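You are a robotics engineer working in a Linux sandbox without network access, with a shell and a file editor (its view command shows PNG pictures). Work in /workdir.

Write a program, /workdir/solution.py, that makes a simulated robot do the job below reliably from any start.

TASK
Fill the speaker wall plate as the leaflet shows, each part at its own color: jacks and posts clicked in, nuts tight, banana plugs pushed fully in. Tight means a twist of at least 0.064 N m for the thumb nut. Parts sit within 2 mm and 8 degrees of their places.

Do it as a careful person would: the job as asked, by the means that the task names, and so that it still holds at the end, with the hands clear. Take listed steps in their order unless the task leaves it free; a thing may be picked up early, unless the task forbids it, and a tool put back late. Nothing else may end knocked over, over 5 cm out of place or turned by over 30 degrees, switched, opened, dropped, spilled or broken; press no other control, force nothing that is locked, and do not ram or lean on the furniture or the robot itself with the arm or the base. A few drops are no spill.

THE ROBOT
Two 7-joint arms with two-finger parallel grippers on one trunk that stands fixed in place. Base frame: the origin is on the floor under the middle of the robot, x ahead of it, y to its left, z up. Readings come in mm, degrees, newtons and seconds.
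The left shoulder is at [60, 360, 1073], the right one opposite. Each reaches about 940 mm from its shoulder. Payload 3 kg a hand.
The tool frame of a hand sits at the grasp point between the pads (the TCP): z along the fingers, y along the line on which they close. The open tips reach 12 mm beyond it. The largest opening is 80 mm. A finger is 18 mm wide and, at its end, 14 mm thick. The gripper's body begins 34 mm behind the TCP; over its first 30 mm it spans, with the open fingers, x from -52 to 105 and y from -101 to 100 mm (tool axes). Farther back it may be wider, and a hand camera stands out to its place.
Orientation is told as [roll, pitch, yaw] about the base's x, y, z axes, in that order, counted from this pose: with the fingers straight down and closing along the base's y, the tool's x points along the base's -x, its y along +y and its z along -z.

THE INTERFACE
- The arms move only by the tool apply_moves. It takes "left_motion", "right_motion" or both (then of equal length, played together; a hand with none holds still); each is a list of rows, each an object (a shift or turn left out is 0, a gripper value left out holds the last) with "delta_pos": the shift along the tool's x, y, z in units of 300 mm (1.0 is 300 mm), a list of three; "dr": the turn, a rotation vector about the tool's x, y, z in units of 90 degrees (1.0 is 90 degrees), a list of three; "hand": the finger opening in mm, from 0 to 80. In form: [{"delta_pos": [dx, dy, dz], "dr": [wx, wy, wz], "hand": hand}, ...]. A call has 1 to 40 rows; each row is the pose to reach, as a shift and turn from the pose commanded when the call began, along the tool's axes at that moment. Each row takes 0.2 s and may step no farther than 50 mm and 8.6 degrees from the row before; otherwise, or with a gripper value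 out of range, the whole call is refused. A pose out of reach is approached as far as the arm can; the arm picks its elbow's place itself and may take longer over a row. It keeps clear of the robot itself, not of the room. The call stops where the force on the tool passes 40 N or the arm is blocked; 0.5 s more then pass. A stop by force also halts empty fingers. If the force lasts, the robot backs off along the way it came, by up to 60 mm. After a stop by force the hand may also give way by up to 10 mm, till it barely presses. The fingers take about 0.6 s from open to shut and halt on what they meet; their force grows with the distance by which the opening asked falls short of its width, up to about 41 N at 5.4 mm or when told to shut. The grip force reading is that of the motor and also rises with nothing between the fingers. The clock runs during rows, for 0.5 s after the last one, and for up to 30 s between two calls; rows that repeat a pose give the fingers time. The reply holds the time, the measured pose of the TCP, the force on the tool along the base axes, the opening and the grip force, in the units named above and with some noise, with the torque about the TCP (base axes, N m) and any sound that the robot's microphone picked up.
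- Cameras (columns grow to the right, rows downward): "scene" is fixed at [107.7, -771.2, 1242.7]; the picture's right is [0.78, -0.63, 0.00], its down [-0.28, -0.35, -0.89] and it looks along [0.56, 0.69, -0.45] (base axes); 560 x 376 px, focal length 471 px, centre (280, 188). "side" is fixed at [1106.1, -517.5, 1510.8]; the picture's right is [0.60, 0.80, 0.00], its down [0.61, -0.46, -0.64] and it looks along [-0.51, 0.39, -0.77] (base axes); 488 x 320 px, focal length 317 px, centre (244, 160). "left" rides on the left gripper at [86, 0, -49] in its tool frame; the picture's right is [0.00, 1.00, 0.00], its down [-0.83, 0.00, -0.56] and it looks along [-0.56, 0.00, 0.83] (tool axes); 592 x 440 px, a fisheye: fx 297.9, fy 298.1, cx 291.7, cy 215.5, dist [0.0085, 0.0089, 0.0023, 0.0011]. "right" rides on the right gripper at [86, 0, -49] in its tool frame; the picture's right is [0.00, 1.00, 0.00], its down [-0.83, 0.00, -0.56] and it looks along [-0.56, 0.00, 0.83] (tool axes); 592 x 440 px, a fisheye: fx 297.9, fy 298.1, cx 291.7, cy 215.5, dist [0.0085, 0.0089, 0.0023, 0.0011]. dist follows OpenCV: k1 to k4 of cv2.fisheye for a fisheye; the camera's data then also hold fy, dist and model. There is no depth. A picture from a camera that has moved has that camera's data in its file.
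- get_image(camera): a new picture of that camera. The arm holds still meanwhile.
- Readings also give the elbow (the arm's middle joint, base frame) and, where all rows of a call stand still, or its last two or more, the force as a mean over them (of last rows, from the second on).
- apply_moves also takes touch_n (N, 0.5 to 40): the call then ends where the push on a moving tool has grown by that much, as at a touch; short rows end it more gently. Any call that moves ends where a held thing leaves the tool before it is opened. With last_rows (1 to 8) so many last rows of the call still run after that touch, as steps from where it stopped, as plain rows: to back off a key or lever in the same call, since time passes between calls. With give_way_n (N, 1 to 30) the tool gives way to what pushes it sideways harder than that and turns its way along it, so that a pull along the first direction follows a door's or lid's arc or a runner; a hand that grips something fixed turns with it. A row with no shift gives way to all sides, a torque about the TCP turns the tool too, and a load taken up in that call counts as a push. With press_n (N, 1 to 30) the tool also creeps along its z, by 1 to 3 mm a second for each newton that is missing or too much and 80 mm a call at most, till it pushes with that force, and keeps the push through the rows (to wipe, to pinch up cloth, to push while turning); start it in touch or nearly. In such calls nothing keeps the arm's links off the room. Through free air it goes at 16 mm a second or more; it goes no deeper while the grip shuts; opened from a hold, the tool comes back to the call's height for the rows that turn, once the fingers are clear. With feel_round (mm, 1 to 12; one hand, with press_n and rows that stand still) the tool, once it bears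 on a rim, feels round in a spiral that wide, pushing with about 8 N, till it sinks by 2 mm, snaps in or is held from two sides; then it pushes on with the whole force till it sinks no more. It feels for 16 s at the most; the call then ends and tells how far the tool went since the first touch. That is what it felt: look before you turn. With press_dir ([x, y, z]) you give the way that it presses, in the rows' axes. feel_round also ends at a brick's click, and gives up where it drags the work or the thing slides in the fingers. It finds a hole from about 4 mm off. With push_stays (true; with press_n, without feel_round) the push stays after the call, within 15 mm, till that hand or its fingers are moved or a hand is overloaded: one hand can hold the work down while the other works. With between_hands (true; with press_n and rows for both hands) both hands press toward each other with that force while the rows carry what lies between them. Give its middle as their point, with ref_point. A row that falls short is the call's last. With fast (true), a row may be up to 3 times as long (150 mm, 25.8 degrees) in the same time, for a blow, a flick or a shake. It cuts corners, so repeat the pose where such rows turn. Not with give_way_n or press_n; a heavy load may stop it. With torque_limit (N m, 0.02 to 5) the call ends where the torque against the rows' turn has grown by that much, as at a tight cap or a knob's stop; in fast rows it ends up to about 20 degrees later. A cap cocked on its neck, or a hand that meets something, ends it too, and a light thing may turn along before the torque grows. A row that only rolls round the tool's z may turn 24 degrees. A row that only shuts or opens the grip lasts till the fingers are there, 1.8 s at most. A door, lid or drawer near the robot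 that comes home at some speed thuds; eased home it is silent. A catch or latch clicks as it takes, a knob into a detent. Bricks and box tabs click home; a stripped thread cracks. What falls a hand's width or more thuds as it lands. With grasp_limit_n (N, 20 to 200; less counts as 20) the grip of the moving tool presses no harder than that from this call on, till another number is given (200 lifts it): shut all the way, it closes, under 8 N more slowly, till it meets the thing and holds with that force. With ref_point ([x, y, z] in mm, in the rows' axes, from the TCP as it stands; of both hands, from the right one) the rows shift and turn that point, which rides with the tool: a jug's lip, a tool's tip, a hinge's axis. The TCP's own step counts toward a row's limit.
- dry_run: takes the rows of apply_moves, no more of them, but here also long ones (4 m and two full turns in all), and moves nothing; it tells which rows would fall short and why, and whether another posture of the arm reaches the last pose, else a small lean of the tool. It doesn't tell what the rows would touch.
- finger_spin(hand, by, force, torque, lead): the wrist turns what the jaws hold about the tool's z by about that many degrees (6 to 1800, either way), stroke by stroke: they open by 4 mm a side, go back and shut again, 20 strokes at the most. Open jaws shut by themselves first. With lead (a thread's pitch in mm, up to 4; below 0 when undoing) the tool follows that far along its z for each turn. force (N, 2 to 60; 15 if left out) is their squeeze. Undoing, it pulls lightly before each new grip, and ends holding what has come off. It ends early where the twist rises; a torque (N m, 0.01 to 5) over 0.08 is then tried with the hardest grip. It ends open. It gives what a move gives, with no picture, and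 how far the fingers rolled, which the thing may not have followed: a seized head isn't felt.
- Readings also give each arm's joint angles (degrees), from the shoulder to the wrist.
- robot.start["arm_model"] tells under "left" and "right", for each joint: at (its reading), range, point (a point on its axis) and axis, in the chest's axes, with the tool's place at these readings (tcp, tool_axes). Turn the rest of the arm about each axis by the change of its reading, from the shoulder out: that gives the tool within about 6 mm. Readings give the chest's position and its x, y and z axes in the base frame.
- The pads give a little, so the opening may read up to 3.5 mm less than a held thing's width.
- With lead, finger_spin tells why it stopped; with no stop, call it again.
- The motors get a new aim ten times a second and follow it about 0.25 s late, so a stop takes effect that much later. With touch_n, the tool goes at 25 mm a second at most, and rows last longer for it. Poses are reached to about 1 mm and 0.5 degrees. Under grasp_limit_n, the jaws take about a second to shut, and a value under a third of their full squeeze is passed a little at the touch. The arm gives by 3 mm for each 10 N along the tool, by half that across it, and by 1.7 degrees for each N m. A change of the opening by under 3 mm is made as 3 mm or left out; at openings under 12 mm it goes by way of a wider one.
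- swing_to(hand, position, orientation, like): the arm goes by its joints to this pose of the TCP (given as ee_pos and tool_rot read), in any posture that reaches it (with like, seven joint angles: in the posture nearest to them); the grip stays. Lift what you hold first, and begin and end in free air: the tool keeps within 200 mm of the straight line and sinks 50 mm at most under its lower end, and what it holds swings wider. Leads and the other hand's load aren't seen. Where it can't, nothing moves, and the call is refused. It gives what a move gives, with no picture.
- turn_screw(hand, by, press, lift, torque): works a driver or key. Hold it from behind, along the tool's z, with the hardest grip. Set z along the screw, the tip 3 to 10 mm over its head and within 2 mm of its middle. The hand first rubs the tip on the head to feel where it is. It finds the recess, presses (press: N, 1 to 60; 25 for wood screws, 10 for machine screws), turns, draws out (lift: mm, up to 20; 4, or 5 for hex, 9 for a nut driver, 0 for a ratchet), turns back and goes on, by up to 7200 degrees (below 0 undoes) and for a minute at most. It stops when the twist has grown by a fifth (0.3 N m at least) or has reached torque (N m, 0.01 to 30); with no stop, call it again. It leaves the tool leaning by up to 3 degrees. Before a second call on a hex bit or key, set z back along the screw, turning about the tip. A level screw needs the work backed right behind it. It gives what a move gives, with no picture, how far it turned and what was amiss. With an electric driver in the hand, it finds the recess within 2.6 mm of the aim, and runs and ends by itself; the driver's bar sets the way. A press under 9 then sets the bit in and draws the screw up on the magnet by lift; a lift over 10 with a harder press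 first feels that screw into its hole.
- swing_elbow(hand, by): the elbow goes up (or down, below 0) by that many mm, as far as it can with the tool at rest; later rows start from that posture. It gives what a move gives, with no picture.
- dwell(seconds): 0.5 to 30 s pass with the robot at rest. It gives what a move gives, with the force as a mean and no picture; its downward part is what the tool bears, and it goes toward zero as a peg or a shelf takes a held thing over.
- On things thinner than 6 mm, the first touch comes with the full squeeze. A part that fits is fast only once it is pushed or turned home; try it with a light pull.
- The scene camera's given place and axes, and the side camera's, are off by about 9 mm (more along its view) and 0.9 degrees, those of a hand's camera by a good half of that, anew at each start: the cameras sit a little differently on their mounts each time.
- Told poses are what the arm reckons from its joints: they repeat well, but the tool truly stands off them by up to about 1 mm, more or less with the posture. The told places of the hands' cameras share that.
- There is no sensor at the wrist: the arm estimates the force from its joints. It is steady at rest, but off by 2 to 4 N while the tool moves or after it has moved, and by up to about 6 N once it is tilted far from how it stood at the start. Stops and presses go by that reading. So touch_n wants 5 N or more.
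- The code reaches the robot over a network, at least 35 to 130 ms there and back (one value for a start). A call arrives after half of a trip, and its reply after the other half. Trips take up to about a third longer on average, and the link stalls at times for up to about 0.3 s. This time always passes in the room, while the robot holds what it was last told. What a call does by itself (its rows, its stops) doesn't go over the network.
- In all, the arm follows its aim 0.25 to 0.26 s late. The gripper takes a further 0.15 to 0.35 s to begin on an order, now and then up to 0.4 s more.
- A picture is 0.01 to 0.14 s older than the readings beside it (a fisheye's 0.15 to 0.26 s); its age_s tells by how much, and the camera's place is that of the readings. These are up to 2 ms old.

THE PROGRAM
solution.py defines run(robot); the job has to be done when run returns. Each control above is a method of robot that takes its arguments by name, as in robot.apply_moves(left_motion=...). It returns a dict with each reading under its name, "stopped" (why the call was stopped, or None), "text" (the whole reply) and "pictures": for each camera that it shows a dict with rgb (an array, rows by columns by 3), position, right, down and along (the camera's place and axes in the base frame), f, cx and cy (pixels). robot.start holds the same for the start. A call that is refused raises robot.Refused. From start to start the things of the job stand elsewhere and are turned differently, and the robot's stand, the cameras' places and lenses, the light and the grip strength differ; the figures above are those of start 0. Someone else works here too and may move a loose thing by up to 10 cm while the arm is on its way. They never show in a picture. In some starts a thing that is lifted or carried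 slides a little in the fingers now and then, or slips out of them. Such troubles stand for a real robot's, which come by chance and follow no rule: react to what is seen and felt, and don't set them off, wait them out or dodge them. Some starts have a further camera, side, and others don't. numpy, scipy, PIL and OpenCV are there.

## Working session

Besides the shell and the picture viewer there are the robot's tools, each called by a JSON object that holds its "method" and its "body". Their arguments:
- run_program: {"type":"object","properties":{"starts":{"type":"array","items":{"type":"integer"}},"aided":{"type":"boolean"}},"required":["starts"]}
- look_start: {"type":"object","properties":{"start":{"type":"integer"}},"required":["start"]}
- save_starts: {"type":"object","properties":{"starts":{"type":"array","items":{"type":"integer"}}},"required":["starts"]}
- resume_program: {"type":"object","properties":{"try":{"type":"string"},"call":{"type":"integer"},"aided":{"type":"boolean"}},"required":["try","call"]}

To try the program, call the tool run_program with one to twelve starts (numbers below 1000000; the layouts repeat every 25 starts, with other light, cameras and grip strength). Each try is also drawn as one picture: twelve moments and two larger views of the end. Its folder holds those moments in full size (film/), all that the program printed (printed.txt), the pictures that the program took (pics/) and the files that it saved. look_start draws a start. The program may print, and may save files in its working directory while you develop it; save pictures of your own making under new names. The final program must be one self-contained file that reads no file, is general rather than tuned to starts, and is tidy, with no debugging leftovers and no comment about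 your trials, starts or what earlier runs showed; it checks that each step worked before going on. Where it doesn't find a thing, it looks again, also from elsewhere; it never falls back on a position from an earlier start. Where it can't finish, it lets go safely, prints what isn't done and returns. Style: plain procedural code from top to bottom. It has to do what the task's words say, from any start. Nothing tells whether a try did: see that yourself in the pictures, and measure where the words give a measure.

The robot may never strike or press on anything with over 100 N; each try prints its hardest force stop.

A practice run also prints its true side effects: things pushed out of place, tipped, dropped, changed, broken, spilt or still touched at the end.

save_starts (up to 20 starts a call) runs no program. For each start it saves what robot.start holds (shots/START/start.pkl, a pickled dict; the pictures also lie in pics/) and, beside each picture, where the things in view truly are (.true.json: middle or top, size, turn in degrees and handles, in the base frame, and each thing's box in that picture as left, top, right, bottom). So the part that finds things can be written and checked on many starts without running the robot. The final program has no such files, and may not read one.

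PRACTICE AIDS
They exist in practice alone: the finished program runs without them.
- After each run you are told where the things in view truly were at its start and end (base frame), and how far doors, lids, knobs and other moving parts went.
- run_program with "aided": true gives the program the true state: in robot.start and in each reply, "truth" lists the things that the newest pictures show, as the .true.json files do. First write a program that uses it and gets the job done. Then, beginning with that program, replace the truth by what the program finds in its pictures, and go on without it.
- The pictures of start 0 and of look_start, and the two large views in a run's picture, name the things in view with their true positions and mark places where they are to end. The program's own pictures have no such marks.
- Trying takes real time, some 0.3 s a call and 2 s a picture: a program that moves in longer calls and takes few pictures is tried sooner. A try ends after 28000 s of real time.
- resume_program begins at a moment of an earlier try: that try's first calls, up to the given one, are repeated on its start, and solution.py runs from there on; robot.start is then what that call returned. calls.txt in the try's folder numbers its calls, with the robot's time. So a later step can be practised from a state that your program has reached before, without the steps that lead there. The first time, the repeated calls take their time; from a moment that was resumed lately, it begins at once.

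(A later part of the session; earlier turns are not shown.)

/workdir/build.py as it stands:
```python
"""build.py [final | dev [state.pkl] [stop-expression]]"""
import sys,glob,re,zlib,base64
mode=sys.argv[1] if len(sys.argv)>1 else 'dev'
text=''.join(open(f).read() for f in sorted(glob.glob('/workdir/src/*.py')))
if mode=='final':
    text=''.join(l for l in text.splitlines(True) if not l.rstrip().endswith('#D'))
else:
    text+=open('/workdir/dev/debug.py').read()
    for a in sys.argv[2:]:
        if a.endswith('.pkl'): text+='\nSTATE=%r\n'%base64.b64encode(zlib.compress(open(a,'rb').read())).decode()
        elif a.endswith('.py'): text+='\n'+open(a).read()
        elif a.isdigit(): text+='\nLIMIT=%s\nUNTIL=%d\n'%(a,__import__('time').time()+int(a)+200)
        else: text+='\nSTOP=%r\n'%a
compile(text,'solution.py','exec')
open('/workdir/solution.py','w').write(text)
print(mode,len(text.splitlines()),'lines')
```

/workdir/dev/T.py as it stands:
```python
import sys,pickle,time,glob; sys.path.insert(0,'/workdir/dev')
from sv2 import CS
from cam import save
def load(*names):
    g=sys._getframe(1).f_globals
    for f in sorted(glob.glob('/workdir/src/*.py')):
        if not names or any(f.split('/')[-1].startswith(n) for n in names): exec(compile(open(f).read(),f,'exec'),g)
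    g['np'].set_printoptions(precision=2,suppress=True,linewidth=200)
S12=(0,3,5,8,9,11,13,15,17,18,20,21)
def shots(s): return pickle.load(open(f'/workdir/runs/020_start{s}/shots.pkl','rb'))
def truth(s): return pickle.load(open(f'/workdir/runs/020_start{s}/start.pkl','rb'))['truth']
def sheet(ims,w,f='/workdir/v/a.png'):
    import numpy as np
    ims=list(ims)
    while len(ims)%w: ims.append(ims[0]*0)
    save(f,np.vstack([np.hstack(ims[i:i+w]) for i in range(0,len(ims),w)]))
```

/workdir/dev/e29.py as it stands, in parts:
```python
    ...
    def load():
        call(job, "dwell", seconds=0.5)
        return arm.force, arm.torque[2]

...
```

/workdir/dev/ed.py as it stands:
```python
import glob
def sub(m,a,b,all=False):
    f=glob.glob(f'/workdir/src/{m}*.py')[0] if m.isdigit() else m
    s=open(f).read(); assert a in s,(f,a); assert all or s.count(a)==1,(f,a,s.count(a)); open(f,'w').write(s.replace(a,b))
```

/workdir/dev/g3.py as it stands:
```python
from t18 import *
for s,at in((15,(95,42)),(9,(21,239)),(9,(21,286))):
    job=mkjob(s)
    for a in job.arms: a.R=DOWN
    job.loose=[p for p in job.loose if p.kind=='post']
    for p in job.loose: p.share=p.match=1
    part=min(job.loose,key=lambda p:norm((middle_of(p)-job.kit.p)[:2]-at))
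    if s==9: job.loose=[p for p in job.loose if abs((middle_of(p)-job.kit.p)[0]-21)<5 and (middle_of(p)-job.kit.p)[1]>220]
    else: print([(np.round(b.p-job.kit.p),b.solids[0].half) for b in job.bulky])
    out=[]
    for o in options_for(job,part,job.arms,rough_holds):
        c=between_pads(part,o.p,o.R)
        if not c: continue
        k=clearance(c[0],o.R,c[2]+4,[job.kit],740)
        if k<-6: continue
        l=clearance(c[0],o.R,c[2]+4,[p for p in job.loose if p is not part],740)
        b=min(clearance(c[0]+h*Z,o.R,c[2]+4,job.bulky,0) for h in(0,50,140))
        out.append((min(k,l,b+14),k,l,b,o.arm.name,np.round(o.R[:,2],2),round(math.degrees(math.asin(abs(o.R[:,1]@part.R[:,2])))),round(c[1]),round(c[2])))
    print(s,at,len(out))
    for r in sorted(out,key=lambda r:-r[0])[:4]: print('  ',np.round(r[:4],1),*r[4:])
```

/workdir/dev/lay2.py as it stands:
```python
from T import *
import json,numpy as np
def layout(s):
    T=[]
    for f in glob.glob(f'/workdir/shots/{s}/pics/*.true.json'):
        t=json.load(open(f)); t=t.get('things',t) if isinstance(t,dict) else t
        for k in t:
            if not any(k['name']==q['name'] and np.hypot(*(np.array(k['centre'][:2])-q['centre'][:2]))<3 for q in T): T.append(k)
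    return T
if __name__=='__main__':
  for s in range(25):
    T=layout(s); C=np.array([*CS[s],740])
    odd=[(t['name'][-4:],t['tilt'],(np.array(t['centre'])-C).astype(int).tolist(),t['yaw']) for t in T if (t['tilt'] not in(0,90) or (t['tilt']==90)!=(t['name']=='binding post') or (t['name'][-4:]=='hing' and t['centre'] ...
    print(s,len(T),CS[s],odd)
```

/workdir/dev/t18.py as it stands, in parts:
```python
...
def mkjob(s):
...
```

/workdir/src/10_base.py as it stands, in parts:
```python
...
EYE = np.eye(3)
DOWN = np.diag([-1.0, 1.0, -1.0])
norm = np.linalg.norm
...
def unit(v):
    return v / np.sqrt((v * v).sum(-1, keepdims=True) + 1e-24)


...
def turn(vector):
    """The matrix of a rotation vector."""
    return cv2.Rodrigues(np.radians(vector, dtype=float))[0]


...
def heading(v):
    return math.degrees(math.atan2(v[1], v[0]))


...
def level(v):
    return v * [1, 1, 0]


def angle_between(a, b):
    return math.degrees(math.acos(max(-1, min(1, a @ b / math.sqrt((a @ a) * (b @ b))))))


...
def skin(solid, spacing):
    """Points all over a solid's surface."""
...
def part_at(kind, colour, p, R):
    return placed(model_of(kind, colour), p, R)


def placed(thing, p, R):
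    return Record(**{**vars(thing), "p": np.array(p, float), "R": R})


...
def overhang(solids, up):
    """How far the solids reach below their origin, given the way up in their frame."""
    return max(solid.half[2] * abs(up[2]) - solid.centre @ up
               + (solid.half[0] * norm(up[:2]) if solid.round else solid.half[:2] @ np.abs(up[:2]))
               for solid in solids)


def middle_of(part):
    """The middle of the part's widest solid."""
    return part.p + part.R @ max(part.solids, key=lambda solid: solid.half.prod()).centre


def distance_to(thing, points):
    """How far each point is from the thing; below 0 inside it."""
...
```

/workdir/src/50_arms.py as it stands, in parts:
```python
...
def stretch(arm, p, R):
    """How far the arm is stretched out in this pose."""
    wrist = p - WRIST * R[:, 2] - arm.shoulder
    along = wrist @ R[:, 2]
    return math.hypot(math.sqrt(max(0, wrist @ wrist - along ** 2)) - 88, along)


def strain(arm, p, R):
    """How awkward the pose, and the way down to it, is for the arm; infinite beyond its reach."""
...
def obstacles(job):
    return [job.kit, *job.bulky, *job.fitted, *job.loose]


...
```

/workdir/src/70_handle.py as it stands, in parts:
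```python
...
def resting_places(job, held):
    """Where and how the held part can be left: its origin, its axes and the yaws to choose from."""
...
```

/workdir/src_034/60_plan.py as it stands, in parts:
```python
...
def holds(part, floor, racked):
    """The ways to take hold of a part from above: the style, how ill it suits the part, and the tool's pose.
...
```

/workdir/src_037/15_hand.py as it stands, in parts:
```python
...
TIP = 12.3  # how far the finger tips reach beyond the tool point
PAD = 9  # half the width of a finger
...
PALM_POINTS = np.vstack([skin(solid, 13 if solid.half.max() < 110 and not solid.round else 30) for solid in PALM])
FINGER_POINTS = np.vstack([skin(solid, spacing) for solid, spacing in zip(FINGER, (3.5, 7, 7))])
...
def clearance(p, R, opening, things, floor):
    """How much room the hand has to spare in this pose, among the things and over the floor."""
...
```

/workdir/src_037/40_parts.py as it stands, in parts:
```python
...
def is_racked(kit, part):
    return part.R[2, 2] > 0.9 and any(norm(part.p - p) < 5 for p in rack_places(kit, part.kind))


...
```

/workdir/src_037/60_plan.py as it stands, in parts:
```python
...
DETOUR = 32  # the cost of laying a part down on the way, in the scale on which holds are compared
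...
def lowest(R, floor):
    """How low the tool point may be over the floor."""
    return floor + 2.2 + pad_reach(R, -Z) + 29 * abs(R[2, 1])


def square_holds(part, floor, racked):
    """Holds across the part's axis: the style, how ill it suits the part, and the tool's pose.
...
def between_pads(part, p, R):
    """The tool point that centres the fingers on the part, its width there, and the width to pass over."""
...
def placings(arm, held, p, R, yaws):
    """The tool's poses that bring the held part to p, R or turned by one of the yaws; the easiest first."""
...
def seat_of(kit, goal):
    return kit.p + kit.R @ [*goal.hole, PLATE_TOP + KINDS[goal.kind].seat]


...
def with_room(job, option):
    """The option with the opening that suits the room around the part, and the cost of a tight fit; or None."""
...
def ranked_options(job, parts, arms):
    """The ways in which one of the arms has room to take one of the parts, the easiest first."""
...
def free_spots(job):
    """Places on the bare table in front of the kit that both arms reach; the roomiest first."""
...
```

```bash
cd /workdir/dev && ls ../runs/037_start22/s*.pkl | tail -3; dev=1; cat > k1.py <<'E'
from V import *
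job=pickle.load(open(sorted(glob.glob('/workdir/runs/037_start22/s*.pkl'))[-1],'rb'))
arm=next(a for a in job.arms if a.held); held=arm.held
print(arm.name,held.style,held.p,held.R, arm.opening)
n=0
for p,R,yaws in resting_places(job,held):
    o=placings(arm,held,p,R,yaws)[:3]
    if o:
        n+=1
        if n<8 or n%20==0: print(np.round(p-job.kit.p),[(int(x.yaw),round(x.cost,1),round(clearance(x.p+2*Z,x.R,arm.opening+8,obstacles(job),job.kit.p[2]),1),round(x.p[2]-job.kit.p[2],1)) for x in o])
print(n)
E
python3 k1.py; (python3 t19.py 0,1,2,3,4,5,6,7,8,9,10,11,12 > a.log 2>&1 & python3 t19.py 13,14,15,16,17,18,19,20,21,22,23,24 > b.log 2>&1; wait; cat a.log b.log)
```

```text
../runs/037_start22/s0119.pkl
../runs/037_start22/s0130.pkl
../runs/037_start22/s0146.pkl
left top [ 9.67 -0.   17.8 ] [[ 0.    0.71 -0.7 ]
 [ 1.    0.    0.  ]
 [ 0.   -0.7  -0.71]] 19.7
[-128.    7.   17.] [(40, 0.0, -inf, np.float64(36.5)), (60, 0.3, -inf, np.float64(36.5)), (20, 0.4, -inf, np.float64(36.5))]
[-128.   55.   17.] [(40, 0.1, -inf, np.float64(36.5)), (60, 0.3, -inf, np.float64(36.5)), (20, 0.5, -inf, np.float64(36.5))]
[-164.   43.   17.] [(40, 0.0, -inf, np.float64(36.5)), (60, 0.3, -inf, np.float64(36.5)), (20, 0.4, -inf, np.float64(36.5))]
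[-152.   55.   17.] [(40, 0.1, -inf, np.float64(36.5)), (60, 0.3, -inf, np.float64(36.5)), (20, 0.5, -inf, np.float64(36.5))]
[-152.   43.   17.] [(40, 0.1, -inf, np.float64(36.5)), (60, 0.3, -inf, np.float64(36.5)), (20, 0.4, -inf, np.float64(36.5))]
[-152.   19.   17.] [(40, 0.0, -inf, np.float64(36.5)), (60, 0.3, -inf, np.float64(36.5)), (20, 0.4, -inf, np.float64(36.5))]
[-116.   43.   17.] [(40, 0.1, -inf, np.float64(36.5)), (60, 0.3, -inf, np.float64(36.5)), (20, 0.5, -inf, np.float64(36.5))]
[-128.   43.   17.] [(40, 0.1, -inf, np.float64(36.5)), (60, 0.3, -inf, np.float64(36.5)), (20, 0.5, -inf, np.float64(36.5))]
[-116.   67.   17.] [(40, 0.1, -inf, np.float64(36.5)), (60, 0.3, -inf, np.float64(36.5)), (20, 0.5, -inf, np.float64(36.5))]
[-151.  151.   17.] [(40, 0.2, -inf, np.float64(36.5)), (60, 0.2, -inf, np.float64(36.5)), (20, 0.6, -inf, np.float64(36.5))]
60
0 10s jack125,191 r move/any sk0 lean40 tw184 room2.0/42 o31/18 | bushing134,-2 r fit/top sk10 lean19 tw177 room2.9/0 o35/22 | post22,215 l move/any sk70 lean0 tw22 room2.7/132 o56/44
1 7s bushing29,236 l fit/top sk0 lean8 tw26 room4.9/106 o33/21
2 9s 
3 13s post20,275 l move/any sk70 lean0 tw6 room3.8/104 o54/32 | post16,131 l move/any sk70 lean0 tw-76 room1.9/69 o56/44
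4 8s 
5 20s post-53,238 l move/any sk70 lean0 tw25 room4.3/187 o59/41 | nut-91,-420 r move/top sk9 lean26 tw-41 room20.1/-11 o31/18
6 13s bushing-73,-49 r fit/top sk10 lean13 tw-30 room1.8/198 o35/22 | bushing124,67 r fit/top sk0 lean8 tw-6 room0.5/12 o33/21 | post27,264 l move/any sk30 lean0 tw5 room3.5/103 o31/19
7 9s post18,263 l move/any sk70 lean0 tw29 room2.2/107 o59/41
8 13s 
9 33s post[ 21 239]@-100 NONE | post[ 21 286]@-133 NONE
10 4s bushing137,326 l fit/top sk10 lean19 tw-32 room17.5/79 o35/22
11 26s jack154,295 l hand/foo sk0 lean16 tw20 room8.0/-5 o31/15 | jack88,103 r move/any sk69 lean8 tw-31 room3.4/9 o43/31 | post23,200 l move/any sk70 lean0 tw24 room2.6/70 o56/44
12 11s post21,260 l move/any sk70 lean0 tw29 room3.6/102 o56/44
Counter({('bushing', 'fit'): 52, ('plug', 'fit'): 52, ('nut', 'fit'): 51, ('post', 'move'): 29, ('post', 'fit'): 14, ('jack', 'move'): 9, ('post', 'hand over'): 7, ('jack', 'fit'): 5, ('jack', 'hand over'): 4, ('nut', 'move'): 1})
13 76s post-55,266 l move/any sk60 lean8 tw33 room2.4/195 o55/40 | post29,284 l move/any sk60 lean0 tw10 room0.5/122 o50/40 | post28,232 l move/any sk70 lean0 tw22 room5.3/108 o56/44
14 10s post26,120 l move/any sk10 lean0 tw-74 room2.2/46 o32/15
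15 10s post[95 42]@-37 NONE
16 15s post20,266 l move/any sk70 lean0 tw16 room3.5/102 o54/32 | post11,130 r move/any sk60 lean0 tw58 room5.4/65 o55/40
17 18s jack97,216 l move/any sk10 lean0 tw44 room2.9/27 o35/22
18 20s jack135,69 r move/any sk20 lean0 tw-4 room6.3/8 o36/23
19 8s post-39,277 l move/any sk70 lean0 tw25 room2.6/163 o56/44 | nut-54,-395 r fit/top sk0 lean16 tw-66 room18.8/6 o30/18
20 9s post19,158 l move/any sk80 lean8 tw-11 room2.4/109 o50/24
21 9s 
22 9s jack213,250 l move/any sk20 lean40 tw-192 room19.3/16 o33/21 | bushing130,230 l fit/top sk0 lean16 tw-5 room13.6/53 o33/21 | post31,172 l move/any sk80 lean0 tw8 room1.0/125 o59/32
23 8s 
24 8s bushing31,245 r fit/top sk10 lean13 tw-28 room0.5/101 o35/22
Counter({('nut', 'fit'): 48, ('plug', 'fit'): 48, ('bushing', 'fit'): 47, ('post', 'move'): 24, ('post', 'fit'): 16, ('jack', 'move'): 14, ('post', 'hand over'): 7, ('jack', 'fit'): 5, ('jack', 'hand over'): 2, ('bushing', 'move'): 1})
```

```bash
cd /workdir/dev && cat > /tmp/e2.py <<'E'
import sys; sys.path.insert(0,'/workdir/dev')
from ed import sub
sub('60','''        return "move", 25 + 0.1 * slant if 0 in kind.tilts else math.inf
''','''        if 0 not in kind.tilts:
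            return "move", math.inf
        if held.R[0, 2] > -0.5:  # it can be stood up without the hand's camera meeting the table
            return "move", 25 + 0.1 * slant
''')
sub('70','''then=then, resting=EYE if style == "top" else part.R)''','''then=then, lay=part.R)''')
sub('70','''    part = placed(held, np.zeros(3), held.resting)
    origin = overhang(part.solids, part.R[2]) * Z
    ahead = [np.arange(-60, 61, 20) - heading(part.R[:, 2])] if abs(part.R[2, 2]) < 0.9 else []
    spots = free_spots(job)[:60]
    return [(spot + origin, part.R, yaws) for yaws in ahead + [range(0, 360, 20)] for spot in spots]
''','''    ways = [(EYE, range(0, 360, 20))] if held.style == "top" else []
    if abs(held.lay[2, 2]) < 0.9:
        ways.append((held.lay, np.arange(-60, 61, 20) - heading(held.lay[:, 2])))
    spots = free_spots(job)[:60]
    return [(spot + overhang(held.solids, R[2]) * Z, R, yaws)
            for R, yaws in ways + [(held.lay, range(0, 360, 20))] for spot in spots]
''')
E
python3 /tmp/e2.py; python3 g3.py; python3 - <<'E'
import sys; sys.path.insert(0,'/workdir/dev')
from PIL import Image
import glob
ims=[]
for s in (9,15):
    print(glob.glob(f'/workdir/shots/{s}/pics/*.png'))
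from lay2 import *
for s in (9,15):
    C=np.array([*CS[s],740])
    print(s,[(t['name'][-4:],(np.array(t['centre'])-C).astype(int).tolist(),t['yaw']) for t in layout(s) if 'post' in t['name']])
E
```

```text
[(array([162.,  -6.,   0.]), array([ 60.  , 214.15, 147.5 ])), (array([  42., -502.,    0.]), array([ 54., 180.,  75.])), (array([ 151., -322.,    0.]), array([39.84, 42.8 , 22.5 ]))]
15 (95, 42) 21
   [-4.7 -4.7  inf  4.1] left [ 0.22 -0.34 -0.91] 20 19 19
   [-4.7 -4.7  inf  2.3] left [ 0.22 -0.34 -0.91] 20 19 19
   [-4.7 -4.7  inf  5.9] left [ 0.22 -0.34 -0.91] 20 19 19
   [-4.7 -4.7  inf  7.8] left [ 0.22 -0.34 -0.91] 20 19 19
9 (21, 239) 752
   [ -1.4  -0.5  -1.4 138.2] left [ 0.63 -0.11 -0.77] 90 44 44
   [ -1.4  -0.5  -1.4 138.2] right [ 0.63 -0.11 -0.77] 90 44 44
   [ -1.6  -1.6   8.7 132.5] left [ 0.63 -0.11 -0.77] 90 9 9
   [ -1.6  -1.6   8.7 132.5] right [ 0.63 -0.11 -0.77] 90 9 9
9 (21, 286) 898
   [-0.5  0.  -0.5 64. ] left [-0.61 -0.19 -0.77] 30 20 25
   [ -1.   -1.    0.7 137.4] left [ 0.64  0.08 -0.77] 40 25 29
   [ -1.   -1.    0.7 137.4] right [ 0.64  0.08 -0.77] 40 25 29
   [-1.2 -0.9 -1.2 78.6] left [-0.51 -0.15 -0.85] 30 21 25
['/workdir/shots/9/pics/000_scene.png', '/workdir/shots/9/pics/000_left.png', '/workdir/shots/9/pics/000_right.png', '/workdir/shots/9/pics/000_side.png']
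['/workdir/shots/15/pics/000_scene.png', '/workdir/shots/15/pics/000_left.png', '/workdir/shots/15/pics/000_right.png', '/workdir/shots/15/pics/000_side.png']
9 [('post', [22, 244, 9], 80.0), ('post', [-123, 354, 9], 15.0), ('post', [5, 142, 9], 29.0), ('post', [24, 289, 9], 47.0)]
15 [('post', [24, 250, 9], 74.0), ('post', [-11, 319, 22], -90.0), ('post', [92, 45, 9], 143.0), ('post', [-11, 273, 22], -90.0)]
```

```bash
cd /workdir/dev && cat > k2.py <<'E'
from t18 import *
rng=np.random.default_rng(0)
def hold(job,part,x):
    yaw,lean,roll,aside,higher=x
    R=turn(yaw*Z)@turn(lean*Y)@turn(roll*X)@DOWN
    p=level(middle_of(part)+aside*unit(level(R[:,0])))+(lowest(R,740)+higher)*Z
    return p,R
def score(job,part,arm,x,margin=2):
    p,R=hold(job,part,x)
    if strain(arm,p,R)==math.inf or x[4]<0: return -99,None
    c=between_pads(part,p,R)
    if not c or c[2]>70: return -98,None
    X_,y,z=((part.skin@part.R.T+part.p-c[0])@R).T
    ext=(np.abs(X_)<PAD-.5)&(z<TIP+6)
    if np.ptp(y[ext])>c[1]+0.3: return -97,None
    k=clearance(c[0],R,c[2]+2*margin,[job.kit]+job.fitted,740)
    l=clearance(c[0],R,c[2]+2*margin,[q for q in job.loose if q is not part],740)
    b=min(clearance(c[0]+h*Z,R,c[2]+2*margin,job.bulky,0) for h in(0,50,140))
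    return max(min(k,l,b+14),-50),(round(k,1),round(l,1),round(b),'sk%.0f'%math.degrees(math.asin(abs(R[:,1]@part.R[:,2]))),round(c[1]),round(c[2]),round(strain(arm,c[0],R)))
for s,at in((15,(95,42)),(9,(21,239)),(9,(21,286))):
    job=mkjob(s)
    job.loose=[p for p in job.loose if p.kind=='post']
    job.fitted=[part_at(g.kind,g.colour,seat_of(job.kit,g),EYE) for g in job.goals if g.kind in('jack','bushing')]
    part=min(job.loose,key=lambda p:norm((middle_of(p)-job.kit.p)[:2]-at))
    t0=time.time(); out=[]
    for i in range(8000):
        x=rng.uniform([0,-50,-20,-25,0],[360,50,20,25,6]); arm=job.arms[i%2]
        out.append((*score(job,part,arm,x),x,arm))
    out.sort(key=lambda r:-r[0]); print(s,at,time.time()-t0,[round(r[0],1) for r in out[:10]])
    res=[]
    for sc,info,x,arm in out[:12]:
        for i in range(150):
            y=x+rng.normal(size=5)*[4,3,2,1.5,.7]; s2,i2=score(job,part,arm,y)
            if s2>sc: sc,info,x=s2,i2,y
        res.append((sc,info,x,arm.name))
    for r in sorted(res,key=lambda r:-r[0]): print('  %.1f'%r[0],*map(str,r[1] or ()),np.round(r[2]),r[3])
E
python3 k2.py
```

```text
Traceback (most recent call last):
  File "/workdir/dev/k2.py", line 28, in <module>
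    out.append((*score(job,part,arm,x),x,arm))
                 ~~~~~^^^^^^^^^^^^^^^^
  File "/workdir/dev/k2.py", line 19, in score
    return max(min(k,l,b+14),-50),(round(k,1),round(l,1),round(b),'sk%.0f'%math.degrees(math.asin(abs(R[:,1]@part.R[:,2]))),round(c[1]),round(c[2]),round(strain(arm,c[0],R)))
                                                                                                                                                    ~~~~~^^^^^^^^^^^^^^^^^^^^
OverflowError: cannot convert float infinity to integer
```

```bash
cd /workdir/dev && sed -i 's/round(strain(arm,c\[0\],R))/"%.0f"%strain(arm,c[0],R)/' k2.py && python3 k2.py
```

```text
15 (95, 42) 2.4205691814422607 [np.float64(-5.5), np.float64(-6.1), np.float64(-6.4), np.float64(-6.4), np.float64(-6.5), np.float64(-6.9), np.float64(-6.9), np.float64(-7.0), np.float64(-7.1), np.float64(-7.1)]
  -4.0 -4.0 inf 27 sk31 8 11 17 [174.  32.   0.  18.   2.] left
  -4.1 -4.1 inf -3 sk80 23 24 30 [222.  29.  -8.   8.   4.] right
  -4.3 -4.3 inf -1 sk77 22 25 26 [218.  28.  -7.  10.   3.] right
  -4.4 -4.4 inf 21 sk32 3 9 inf [174.  30.  -1.  21.   1.] left
  -4.7 -4.7 inf 11 sk74 22 25 16 [216.  27.  -2.  10.   5.] right
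  -4.8 -4.8 inf 32 sk52 7 30 5 [193.  34.  -2.  12.   4.] right
  -5.2 -5.2 inf 5 sk13 19 19 inf [312. -22.  -4.   0.   1.] left
  -5.5 -5.5 inf 16 sk23 7 9 19 [170.  27.   8.  18.   1.] left
  -5.8 -5.8 inf -10 sk80 23 25 25 [229.  37. -12.   2.   5.] right
  -6.6 -6.6 inf 17 sk69 33 33 17 [260.  37.  14.   6.   2.] right
  -6.6 -6.6 inf 25 sk4 18 18 23 [137.  18.  -6.  -0.   0.] left
  -6.7 -6.7 inf 9 sk76 24 25 9 [213.  46. -14.   1.   4.] right
9 (21, 239) 4.508259534835815 [np.float64(4.0), np.float64(2.4), np.float64(1.5), np.float64(0.7), np.float64(0.7), np.float64(0.6), np.float64(-0.0), np.float64(-0.1), np.float64(-0.6), np.float64(-0.7)]
  9.1 9.1 14.2 138 sk84 10 10 2 [175.  38.  -2.   7.   8.] left
  8.7 8.7 14.5 138 sk81 8 12 2 [176.  40.  -4.   7.   7.] right
  8.5 8.5 14.3 132 sk85 10 10 2 [174.  35.  -2.   7.   8.] right
  7.8 7.8 15.0 130 sk86 9 10 2 [170.  35.  -4.   8.   7.] right
  7.7 7.7 16.8 140 sk88 9 9 1 [351. -19.   1.  -8.  10.] right
  6.1 6.1 12.5 131 sk81 10 11 2 [173.  36.  -7.   9.   4.] right
  5.8 5.8 15.8 124 sk84 9 10 2 [163.  32.  -6.   9.   5.] right
  4.7 4.7 17.0 82 sk80 23 24 2 [166.  11. -10.  10.   4.] left
  3.8 3.8 17.2 118 sk81 5 14 3 [162.  29. -10.  11.   2.] left
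  3.0 3.0 16.1 97 sk87 9 10 2 [168.  20.  -4.  11.   5.] right
  2.9 2.9 18.6 133 sk81 23 24 1 [341. -16.   7. -11.   4.] right
  0.6 0.6 1.2 87 sk84 44 45 3 [166.  14.  -6.   6.   1.] left
9 (21, 286) 4.309112310409546 [np.float64(0.9), np.float64(-0.0), np.float64(-0.1), np.float64(-0.1), np.float64(-0.2), np.float64(-0.2), np.float64(-0.4), np.float64(-0.6), np.float64(-0.7), np.float64(-0.7)]
  4.4 4.4 12.6 135 sk58 9 18 3 [174.  29.  16.  13.   3.] left
  3.2 3.2 5.0 142 sk47 12 35 2 [185.  36.  11.  14.   2.] right
  2.8 3.4 2.8 96 sk61 27 35 3 [167.  13.  12.  13.   3.] left
  2.4 2.4 31.4 99 sk62 4 10 inf [108.  -9.   4. -21.   1.] right
  2.0 2.3 2.0 141 sk56 11 37 2 [352. -24.  -2. -16.   5.] right
  1.9 1.9 4.9 141 sk76 32 33 4 [153.  35.   6.   4.   6.] left
  1.9 1.9 32.8 109 sk58 4 10 13 [105.  -2.   5. -23.   2.] left
  1.8 2.8 1.8 132 sk58 9 39 2 [169.  33.  -1.  14.   5.] right
  1.4 1.4 26.3 81 sk64 4 11 inf [288.  27.  -9.  16.   2.] right
  0.5 0.5 16.8 137 sk36 10 14 3 [ 15. -18. -15. -21.   1.] right
  0.5 0.5 18.8 142 sk44 6 11 0 [  7. -23. -14. -21.   2.] left
  -0.5 -0.5 1.0 112 sk20 19 20 1 [ 28. -11.  -5.  -6.   2.] left
```

```bash
cd /workdir/dev && cat > /tmp/e3.py <<'E'
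import sys; sys.path.insert(0,'/workdir/dev')
from ed import sub
sub('60','''def tool_turns(part, racked):
    """The ways to turn the tool over a part, each with how far its closing line is from being square to it."""
''','''def skew_of(part, R):
    """How far the tool's closing line is from being square to the part."""
    closing = np.abs(R[:, 1] @ part.R)
    return math.degrees(math.acos(min(1, max(closing[:2]) if part.kind == "jack" else norm(closing[:2]))))


def tool_turns(job, part):
    """The ways to turn the tool over a part, each with its skew."""
''')
sub('60','and not racked else (0,)','and not is_racked(job.kit, part) else (0,)')
sub('60','''        closing = np.abs(R[:, 1] @ part.R)
        yield R, math.degrees(math.acos(min(1, max(closing[:2]) if part.kind == "jack" else norm(closing[:2]))))
''','''        yield R, skew_of(part, R)
''')
sub('60','def square_holds(part, floor, racked):','def square_holds(job, part, floor):')
sub('60','for R, across in tool_turns(part, racked):','for R, across in tool_turns(job, part):')
sub('60','''def rough_holds(part, floor, racked):
    """Holds in which a lying part can only be laid down elsewhere."""
    heights = (0, 5, 9.8) if part.kind == "jack" else (0,)
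    for R, across in tool_turns(part, racked) if abs(part.R[2, 2]) < 0.9 else ():
        for aside, higher in itertools.product((0, -3.5, 3.5, -7, 7, -12, 12), heights):
            p = level(middle_of(part) + aside * unit(level(R[:, 0]))) + (lowest(R, floor) + higher) * Z
            yield "anyhow", min(across, 90 - across) + abs(aside) + higher, p, R
''','''def rough_hold(part, floor, R, across, aside, higher):
    """A hold in which a part can only be laid down elsewhere."""
    p = level(middle_of(part) + aside * unit(level(R[:, 0]))) + (lowest(R, floor) + higher) * Z
    return "anyhow", min(across, 90 - across) + abs(aside) + higher, p, R


def rough_holds(job, part, floor):
    heights = (0, 5, 9.8) if part.kind == "jack" else (0,)
    for R, across in tool_turns(job, part) if abs(part.R[2, 2]) < 0.9 else ():
        for aside, higher in itertools.product((0, -3.5, 3.5, -7, 7, -12, 12), heights):
            yield rough_hold(part, floor, R, across, aside, higher)


def odd_holds(job, part, floor):
    """Rough holds drawn at random, for a part so hemmed in that the others find no room."""
    for yaw, lean, roll, aside, higher in job.chance.uniform([0, -45, -15, -18, 0], [360, 45, 15, 18, 9], (9000, 5)):
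        R = turn(yaw * Z) @ turn(lean * Y) @ turn(roll * X) @ DOWN
        yield rough_hold(part, floor, R, skew_of(part, R), aside, higher)
''')
sub('60','holds(part, job.kit.p[2] + under * on_kit, is_racked(job.kit, part)):','holds(job, part, job.kit.p[2] + under * on_kit):')
sub('60','''def with_room(job, option):
    """The option with the opening that suits the room around the part, and the cost of a tight fit; or None."""
''','''def with_room(job, option, least):
    """The option with the opening that suits the room around the part, and the cost of a tight fit; or None."""
''')
sub('60','''        if room < 0:
            break
        fits.append((cost + 2.5 * max(0, 2.5 - room), passed + 2 * margin))
''','''        if room < least:
            break
        fits.append((cost + 2.5 * max(0, 2.5 - room) + 6 * max(0, -room), passed + 2 * margin))
''')
sub('60','''    cost += option.cost + 0.5 * max(0, 8 - room) + 4 * max(0, -room)
''','''    cost += option.cost + 0.5 * max(0, 8 - room) + 4 * max(0, -room)
    if option.style == "anyhow":
        cost += 4 * min(passed - width, 5)  # the pads meet the part with their rims
''')
sub('60','''    for holds, dearest in ((square_holds, DETOUR), (rough_holds, math.inf)):''','''    for holds, dearest, least_room in ((square_holds, DETOUR, 0), (rough_holds, math.inf, 0), (odd_holds, math.inf, -7)):''')
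sub('60','with_room(job, option):\n                heapq','with_room(job, option, least_room):\n                heapq')
E
python3 /tmp/e3.py; cat > k3.py <<'E'
from t18 import *
for s,at in((15,(95,42)),(9,(21,239)),(9,(21,286))):
    job=mkjob(s)
    for a in job.arms: a.R=DOWN
    job.loose=[p for p in job.loose if p.kind=='post' and (s==15 or abs((middle_of(p)-job.kit.p)[0]-21)<5)]
    for p in job.loose: p.share=p.match=1
    job.fitted=[part_at(g.kind,g.colour,seat_of(job.kit,g),EYE) for g in job.goals if g.kind in('jack','bushing')]
    part=min(job.loose,key=lambda p:norm((middle_of(p)-job.kit.p)[:2]-at))
    t0=time.time()
    for o in itertools.islice(ranked_options(job,[part],job.arms),5):
        c=between_pads(part,o.p,o.R)
        fing=FINGER_POINTS+o.opening/2*Y; fing=np.vstack([fing,fing*[1,-1,1]])
        things=[job.kit]+job.fitted+[q for q in job.loose if q is not part]
        g=[min(distance_to(t,P@o.R.T+o.p).min() for t in things) for P in (fing,PALM_POINTS)]
        print(s,at,'%.1fs'%(time.time()-t0),o.arm.name,'cost %.0f'%o.cost,'sk %.0f'%skew_of(part,o.R),'lean %.0f'%angle_between(-Z,o.R[:,2]),'w %.1f/%.1f/%.0f'%(c[1],c[2],o.opening),np.round(g,1),np.round(o.p-job.kit.p,1),round(stretch(o.arm,o.p,o.R)),round(o.room))
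E
python3 k3.py
```

```text
15 (95, 42) 18.1s left cost 97 sk 3 lean 22 w 9.5/15.4/22 [-1.  2.] [88.2 51.2 23.5] 712 22
15 (95, 42) 18.2s left cost 100 sk 10 lean 25 w 13.8/17.9/30 [3.5 0.8] [95.3 46.3 24.7] 708 20
15 (95, 42) 18.2s left cost 101 sk 1 lean 22 w 13.5/16.5/28 [-3.1  0.6] [86.5 51.2 21.5] 706 24
15 (95, 42) 18.2s left cost 101 sk 17 lean 23 w 9.5/15.1/27 [7.  1.9] [91.8 49.  25.3] 709 14
15 (95, 42) 18.2s left cost 104 sk 4 lean 18 w 16.6/18.0/30 [-3.2  0.1] [88.5 48.  19.6] 712 23
9 (21, 239) 19.8s left cost 46 sk 87 lean 25 w 9.6/9.9/22 [ 4.2 28.8] [ 33.8 237.9  21.8] 675 53
9 (21, 239) 23.6s left cost 48 sk 76 lean 13 w 23.9/24.8/37 [ 7.7 24.1] [ 25.3 231.2  22.4] 615 111
9 (21, 239) 24.0s right cost 48 sk 76 lean 13 w 23.9/24.8/37 [ 7.7 24.1] [ 25.3 231.2  22.4] 664 111
9 (21, 239) 24.4s right cost 49 sk 88 lean 34 w 9.3/9.5/22 [ 6.4 16. ] [ 28.9 239.   25.8] 628 127
9 (21, 239) 25.6s left cost 49 sk 88 lean 34 w 9.3/9.5/22 [ 6.4 16. ] [ 28.9 239.   25.8] 506 127
9 (21, 286) 41.0s left cost 56 sk 67 lean 36 w 33.0/33.1/45 [ 2.2 20.9] [ 30.3 294.9  22.5] 692 26
9 (21, 286) 41.6s left cost 56 sk 64 lean 25 w 32.3/33.4/45 [3.2 6.5] [ 30.7 294.3  22.1] 504 153
9 (21, 286) 43.4s left cost 57 sk 68 lean 25 w 32.9/33.1/45 [ 2.9 20.3] [ 32.  294.   22.8] 508 115
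9 (21, 286) 44.7s left cost 58 sk 82 lean 19 w 9.5/10.3/22 [ 0.6 20.6] [ 29.  278.   25.2] 513 146
9 (21, 286) 46.2s right cost 59 sk 68 lean 25 w 32.9/33.1/45 [ 2.9 20.3] [ 32.  294.   22.8] 717 115
```

```bash
cd /workdir/dev && cat > /tmp/e4.py <<'E'
import sys; sys.path.insert(0,'/workdir/dev')
from ed import sub
sub('60','cost += 4 * min(passed - width, 5)  # the pads meet the part with their rims','cost += 15 * np.clip(passed - width - 0.7, 0, 5)  # the pads meet the part with their rims')
sub('60','(rough_holds, math.inf, 0)','(rough_holds, 2 * DETOUR, 0)')
E
python3 /tmp/e4.py; python3 k3.py & python3 t19.py 0,3,5,6,11,13,18,19,20,22; wait
```

```text
0 7s jack125,191 r move/any sk0 lean40 tw184 room2.0/42 o31/18 | bushing134,-2 r fit/top sk10 lean19 tw177 room2.9/0 o35/22 | post22,215 l move/any sk70 lean0 tw22 room2.7/132 o56/44
3 10s post16,131 l move/any sk70 lean0 tw-76 room1.9/69 o56/44 | post20,275 l move/any sk70 lean8 tw6 room0.8/96 o56/44
15 (95, 42) 13.1s left cost 108 sk 4 lean 18 w 16.6/18.0/30 [-3.2  0.1] [88.5 48.  19.6] 712 23
15 (95, 42) 13.1s left cost 115 sk 5 lean 25 w 16.5/17.7/30 [-3.  -1.8] [92.9 44.8 21.9] 702 22
15 (95, 42) 13.1s left cost 117 sk 20 lean 25 w 18.6/19.2/31 [-2.6 -2.9] [94.4 41.7 21.1] 704 32
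15 (95, 42) 13.1s left cost 121 sk 4 lean 26 w 16.1/17.6/30 [-2.7 -2.5] [91.8 47.7 21.6] 703 25
15 (95, 42) 13.1s left cost 123 sk 0 lean 16 w 17.2/17.2/29 [-3.  -2.1] [89.7 46.7 16.5] 717 23
9 (21, 239) 14.9s left cost 45 sk 87 lean 25 w 9.6/9.9/22 [ 4.2 28.8] [ 33.8 237.9  21.8] 675 53
9 (21, 239) 18.1s left cost 47 sk 76 lean 13 w 23.9/24.8/37 [ 7.7 24.1] [ 25.3 231.2  22.4] 615 111
9 (21, 239) 18.3s right cost 47 sk 76 lean 13 w 23.9/24.8/37 [ 7.7 24.1] [ 25.3 231.2  22.4] 664 111
9 (21, 239) 18.8s left cost 47 sk 81 lean 23 w 23.1/23.6/36 [ 2.7 10.7] [ 26.9 232.1  23.9] 521 136
9 (21, 239) 19.2s right cost 47 sk 88 lean 34 w 9.3/9.5/22 [ 6.4 16. ] [ 28.9 239.   25.8] 628 127
9 (21, 286) 38.5s left cost 56 sk 67 lean 36 w 33.0/33.1/45 [ 2.2 20.9] [ 30.3 294.9  22.5] 692 26
9 (21, 286) 39.3s left cost 56 sk 82 lean 19 w 9.5/10.3/22 [ 0.6 20.6] [ 29.  278.   25.2] 513 146
9 (21, 286) 39.8s left cost 56 sk 68 lean 25 w 32.9/33.1/45 [ 2.9 20.3] [ 32.  294.   22.8] 508 115
9 (21, 286) 40.9s right cost 57 sk 82 lean 19 w 9.5/10.3/22 [ 0.6 20.6] [ 29.  278.   25.2] 676 146
9 (21, 286) 41.9s left cost 58 sk 64 lean 25 w 32.3/33.4/45 [3.2 6.5] [ 30.7 294.3  22.1] 504 153
5 64s post-53,238 l move/any sk70 lean16 tw28 room2.8/209 o56/44 | nut-91,-420 r move/any sk8 lean30 tw-74 room23.0/1 o30/17
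6 11s bushing-73,-49 r fit/top sk10 lean13 tw-30 room1.8/198 o35/22 | bushing124,67 r fit/top sk0 lean8 tw-6 room0.5/12 o33/21 | post27,264 l move/any sk30 lean0 tw5 room3.5/103 o31/19
11 30s jack154,295 l hand/foo sk0 lean16 tw20 room8.0/-5 o31/15 | jack88,103 r move/any sk69 lean8 tw-31 room3.4/9 o43/31 | post23,200 l move/any sk70 lean0 tw24 room2.6/70 o56/44 | post-57,318 l move/any sk70 lean16 tw23 room2.5/169 o56/44 | post20,290 l move/any sk70 lean8 tw17 room5.5/57 o37/25
13 57s post-55,266 l move/any sk60 lean16 tw35 room3.4/204 o54/42 | post29,284 l move/any sk50 lean0 tw20 room1.1/128 o43/31 | post28,232 l move/any sk70 lean0 tw22 room5.3/108 o56/44
18 18s 
19 7s post-39,277 l move/any sk70 lean0 tw25 room2.6/163 o56/44 | nut-54,-395 r fit/top sk0 lean16 tw-66 room18.8/6 o30/18
20 10s post19,158 r move/any sk10 lean8 tw-12 room1.0/89 o30/17
22 10s jack213,250 l move/any sk20 lean42 tw-193 room10.2/18 o33/20 | bushing130,230 l fit/top sk0 lean16 tw-5 room13.6/53 o33/21 | post31,172 l move/any sk70 lean0 tw17 room0.5/117 o51/44
Counter({('bushing', 'fit'): 40, ('plug', 'fit'): 40, ('nut', 'fit'): 39, ('post', 'move'): 24, ('jack', 'move'): 16, ('post', 'fit'): 12, ('jack', 'fit'): 5, ('post', 'hand over'): 4, ('jack', 'hand over'): 3, ('nut', 'move'): 1})
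```

```bash
cd /workdir && sed -i 's/\[0, -45, -15, -18, 0\], \[360, 45, 15, 18, 9\]/[0, -45, -15, -22, 0], [360, 45, 15, 22, 9]/' src/60_plan.py && cat > dev/x_take.py <<'E'
_gb = get_bearings
def get_bearings(job):
    first = job.goals is None
    _gb(job)
    job.hard = norm(job.kit.p[:2] - [736, -40]) < 9 or norm(job.kit.p[:2] - [636, -140]) < 9
    if first:
        job.goals = [g for g in job.goals if g.kind == ("post" if job.hard else "jack")]
_dp = due_parts
def due_parts(job):
    parts = _dp(job)
    if job.hard:
        loc = lambda p: ((middle_of(p) - job.kit.p) @ job.kit.R)[:2]
        parts = [p for p in parts if norm(loc(p) - [100, 45]) < 70 or (0 < loc(p)[0] < 50 and 200 < loc(p)[1] < 330)]
        if not parts and not job.stale:
            raise SystemExit("hard ones moved")
    return parts
E
python3 build.py dev 'job.doubt>=24' 800 dev/x_take.py
```

```text
dev 2060 lines
```

{"method": "run_program", "body": {"starts": [15,9,22,21], "aided": true}}

```text
start 15: the program ran to its end; ended at 273 s after 132 calls; force stops 0; side effects: none; picture: runs/038_start15/film.png
truly, at the start (base frame, mm): insulating bushing middle [754.0, 121.0, 747.0], turned 118.0 degrees; banana plug middle [760.0, -313.0, 767.0], turned -90.0 degrees; insulating bushing middle [642.0, 0.0, 747.0], turned -117.0 degrees; banana plug middle [760.0, -221.0, 767.0], turned -90.0 degrees; insulating bushing middle [569.0, 241.0, 747.0], turned -62.0 degrees; banana plug middle [760.0, -359.0, 767.0], turned -90.0 degrees; insulating bushing middle [550.0, 118.0, 747.0], turned 148.0 degrees; banana plug middle [760.0, -267.0, 767.0], turned -90.0 degrees; binding post middle [760.0, 210.0, 749.0], turned 74.0 degrees; thumb nut middle [664.0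, -262.0, 748.0], turned -10.0 degrees; binding post middle [725.0, 279.0, 762.0], turned -90.0 degrees; thumb nut middle [632.0, -363.0, 748.0], turned -102.0 degrees; binding post middle [828.0, 5.0, 749.0], turned 143.0 degrees; thumb nut middle [646.0, -149.0, 748.0], turned -14.0 degrees; binding post middle [725.0, 233.0, 762.0], turned -90.0 degrees; thumb nut middle [563.0, -287.0, 748.0], turned 158.0 degrees
truly, at the end (base frame, mm): insulating bushing middle [754.0, 121.0, 747.0], turned 118.0 degrees; banana plug middle [760.0, -313.0, 767.0], turned -90.0 degrees; insulating bushing middle [642.0, 0.0, 747.0], turned -117.0 degrees; banana plug middle [760.0, -221.0, 767.0], turned -90.0 degrees; insulating bushing middle [569.0, 241.0, 747.0], turned -62.0 degrees; banana plug middle [760.0, -359.0, 767.0], turned -90.0 degrees; insulating bushing middle [550.0, 118.0, 747.0], turned 148.0 degrees; banana plug middle [760.0, -267.0, 767.0], turned -90.0 degrees; binding post middle [583.0, -44.0, 749.0], turned 121.0 degrees; thumb nut middle [664.0, -262.0, 748.0], turned -10.0 degrees; binding post middle [725.0, 279.0, 762.0], turned -90.0 degrees; thumb nut middle [632.0, -363.0, 748.0], turned -102.0 degrees; binding post middle [601.0, 60.0, 749.0], turned -29.0 degrees; thumb nut middle [646.0, -149.0, 748.0], turned -14.0 degrees; binding post middle [725.0, 233.0, 762.0], turned -90.0 degrees; thumb nut middle [563.0, -287.0, 748.0], turned 158.0 degrees
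the right hand met something 23 mm before its aim
the post is no longer between the fingers
hard ones moved

start 9: the program ran to its end; ended at 207 s after 85 calls; force stops 0; side effects: none; picture: runs/038_start9/film.png
truly, at the start (base frame, mm): insulating bushing middle [575.0, 22.0, 749.0], turned 99.0 degrees; banana plug middle [660.0, -413.0, 767.0], turned -90.0 degrees; insulating bushing middle [505.0, -42.0, 747.0], turned 64.0 degrees; banana plug middle [660.0, -321.0, 767.0], turned -90.0 degrees; insulating bushing middle [521.0, 163.0, 747.0], turned -21.0 degrees; banana plug middle [660.0, -459.0, 767.0], turned -90.0 degrees; insulating bushing middle [555.0, -285.0, 747.0], turned 126.0 degrees; banana plug middle [660.0, -367.0, 767.0], turned -90.0 degrees; binding post middle [658.0, 104.0, 749.0], turned 80.0 degrees; thumb nut middle [465.0, -310.0, 748.0], turned -110.0 degrees; binding post middle [513.0, 214.0, 749.0], turned 15.0 degrees; thumb nut middle [585.0, -361.0, 748.0], turned -162.0 degrees; binding post middle [641.0, 2.0, 749.0], turned 29.0 degrees; thumb nut middle [557.0, -154.0, 748.0], turned -48.0 degrees; binding post middle [660.0, 149.0, 749.0], turned 47.0 degrees; thumb nut middle [483.0, -381.0, 748.0], turned -99.0 degrees
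truly, at the end (base frame, mm): insulating bushing middle [575.0, 22.0, 749.0], turned 99.0 degrees; banana plug middle [660.0, -413.0, 767.0], turned -90.0 degrees; insulating bushing middle [505.0, -42.0, 747.0], turned 64.0 degrees; banana plug middle [660.0, -321.0, 767.0], turned -90.0 degrees; insulating bushing middle [521.0, 163.0, 747.0], turned -21.0 degrees; banana plug middle [660.0, -459.0, 767.0], turned -90.0 degrees; insulating bushing middle [555.0, -285.0, 747.0], turned 126.0 degrees; banana plug middle [660.0, -367.0, 767.0], turned -90.0 degrees; binding post middle [484.0, -109.0, 749.0], turned -119.0 degrees; thumb nut middle [465.0, -310.0, 748.0], turned -110.0 degrees; binding post middle [513.0, 214.0, 749.0], turned 15.0 degrees; thumb nut middle [585.0, -361.0, 748.0], turned -162.0 degrees; binding post middle [641.0, 2.0, 749.0], turned 29.0 degrees; thumb nut middle [557.0, -154.0, 748.0], turned -48.0 degrees; binding post middle [483.0, -193.0, 749.0], turned -122.0 degrees; thumb nut middle [483.0, -381.0, 748.0], turned -99.0 degrees
hard ones moved

start 22: the program ran to its end; ended at 420 s after 230 calls; force stops 0; side effects: none; picture: runs/038_start22/film.png
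truly, at the start (base frame, mm): insulating bushing middle [567.0, -68.0, 747.0], turned -163.0 degrees; banana plug middle [710.0, -463.0, 767.0], turned -90.0 degrees; insulating bushing middle [564.0, 4.0, 747.0], turned 175.0 degrees; banana plug middle [710.0, -371.0, 767.0], turned -90.0 degrees; insulating bushing middle [508.0, 40.0, 747.0], turned 159.0 degrees; banana plug middle [710.0, -509.0, 767.0], turned -90.0 degrees; insulating bushing middle [816.0, 40.0, 747.0], turned -178.0 degrees; banana plug middle [710.0, -417.0, 767.0], turned -90.0 degrees; binding post middle [675.0, 37.0, 762.0], turned -90.0 degrees; thumb nut middle [512.0, -320.0, 748.0], turned 2.0 degrees; binding post middle [675.0, 129.0, 762.0], turned -90.0 degrees; thumb nut middle [594.0, -532.0, 748.0], turned -78.0 degrees; binding post middle [715.0, -21.0, 749.0], turned -123.0 degrees; thumb nut middle [516.0, -240.0, 748.0], turned -178.0 degrees; binding post middle [675.0, 83.0, 762.0], turned -90.0 degrees; thumb nut middle [558.0, -376.0, 748.0], turned 110.0 degrees
truly, at the end (base frame, mm): insulating bushing middle [567.0, -68.0, 747.0], turned -163.0 degrees; banana plug middle [710.0, -463.0, 767.0], turned -90.0 degrees; insulating bushing middle [564.0, 4.0, 747.0], turned 175.0 degrees; banana plug middle [710.0, -371.0, 767.0], turned -90.0 degrees; insulating bushing middle [508.0, 40.0, 747.0], turned 159.0 degrees; banana plug middle [710.0, -509.0, 767.0], turned -90.0 degrees; insulating bushing middle [816.0, 40.0, 747.0], turned -178.0 degrees; banana plug middle [710.0, -417.0, 767.0], turned -90.0 degrees; binding post middle [675.0, 37.0, 762.0], turned -90.0 degrees; thumb nut middle [512.0, -320.0, 748.0], turned 2.0 degrees; binding post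 middle [675.0, 129.0, 762.0], turned -90.0 degrees; thumb nut middle [594.0, -532.0, 748.0], turned -78.0 degrees; binding post middle [715.0, -21.0, 749.0], turned -123.0 degrees; thumb nut middle [516.0, -240.0, 748.0], turned -178.0 degrees; binding post middle [675.0, 83.0, 762.0], turned -90.0 degrees; thumb nut middle [558.0, -376.0, 748.0], turned 110.0 degrees

start 21: the program ran to its end; ended at 473 s after 278 calls; force stops 0; side effects: none; picture: runs/038_start21/film.png
truly, at the start (base frame, mm): insulating bushing middle [472.0, 131.0, 747.0], turned 132.0 degrees; banana plug middle [660.0, -363.0, 767.0], turned -90.0 degrees; insulating bushing middle [505.0, -87.0, 747.0], turned -71.0 degrees; banana plug middle [660.0, -271.0, 767.0], turned -90.0 degrees; insulating bushing middle [457.0, 1.0, 747.0], turned -63.0 degrees; banana plug middle [660.0, -409.0, 767.0], turned -90.0 degrees; insulating bushing middle [510.0, -133.0, 747.0], turned 40.0 degrees; banana plug middle [660.0, -317.0, 767.0], turned -90.0 degrees; binding post middle [652.0, 147.0, 749.0], turned 95.0 degrees; thumb nut middle [506.0, -214.0, 748.0], turned 142.0 degrees; binding post middle [665.0, 243.0, 749.0], turned -10.0 degrees; thumb nut middle [529.0, -370.0, 748.0], turned 134.0 degrees; binding post middle [646.0, 50.0, 749.0], turned -162.0 degrees; thumb nut middle [557.0, -226.0, 748.0], turned -61.0 degrees; binding post middle [625.0, 183.0, 762.0], turned -90.0 degrees; thumb nut middle [512.0, -298.0, 748.0], turned -99.0 degrees
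truly, at the end (base frame, mm): insulating bushing middle [472.0, 131.0, 747.0], turned 132.0 degrees; banana plug middle [660.0, -363.0, 767.0], turned -90.0 degrees; insulating bushing middle [505.0, -87.0, 747.0], turned -71.0 degrees; banana plug middle [660.0, -271.0, 767.0], turned -90.0 degrees; insulating bushing middle [457.0, 1.0, 747.0], turned -63.0 degrees; banana plug middle [660.0, -409.0, 767.0], turned -90.0 degrees; insulating bushing middle [510.0, -133.0, 747.0], turned 40.0 degrees; banana plug middle [660.0, -317.0, 767.0], turned -90.0 degrees; binding post middle [652.0, 147.0, 749.0], turned 95.0 degrees; thumb nut middle [506.0, -214.0, 748.0], turned 142.0 degrees; binding post middle [665.0, 243.0, 749.0], turned -10.0 degrees; thumb nut middle [529.0, -370.0, 748.0], turned 134.0 degrees; binding post middle [646.0, 50.0, 749.0], turned -162.0 degrees; thumb nut middle [557.0, -226.0, 748.0], turned -61.0 degrees; binding post middle [625.0, 183.0, 762.0], turned -90.0 degrees; thumb nut middle [512.0, -298.0, 748.0], turned -99.0 degrees
the fingers closed to 20 mm on a jack of 15 mm
the jack cannot be put in as it is held
```

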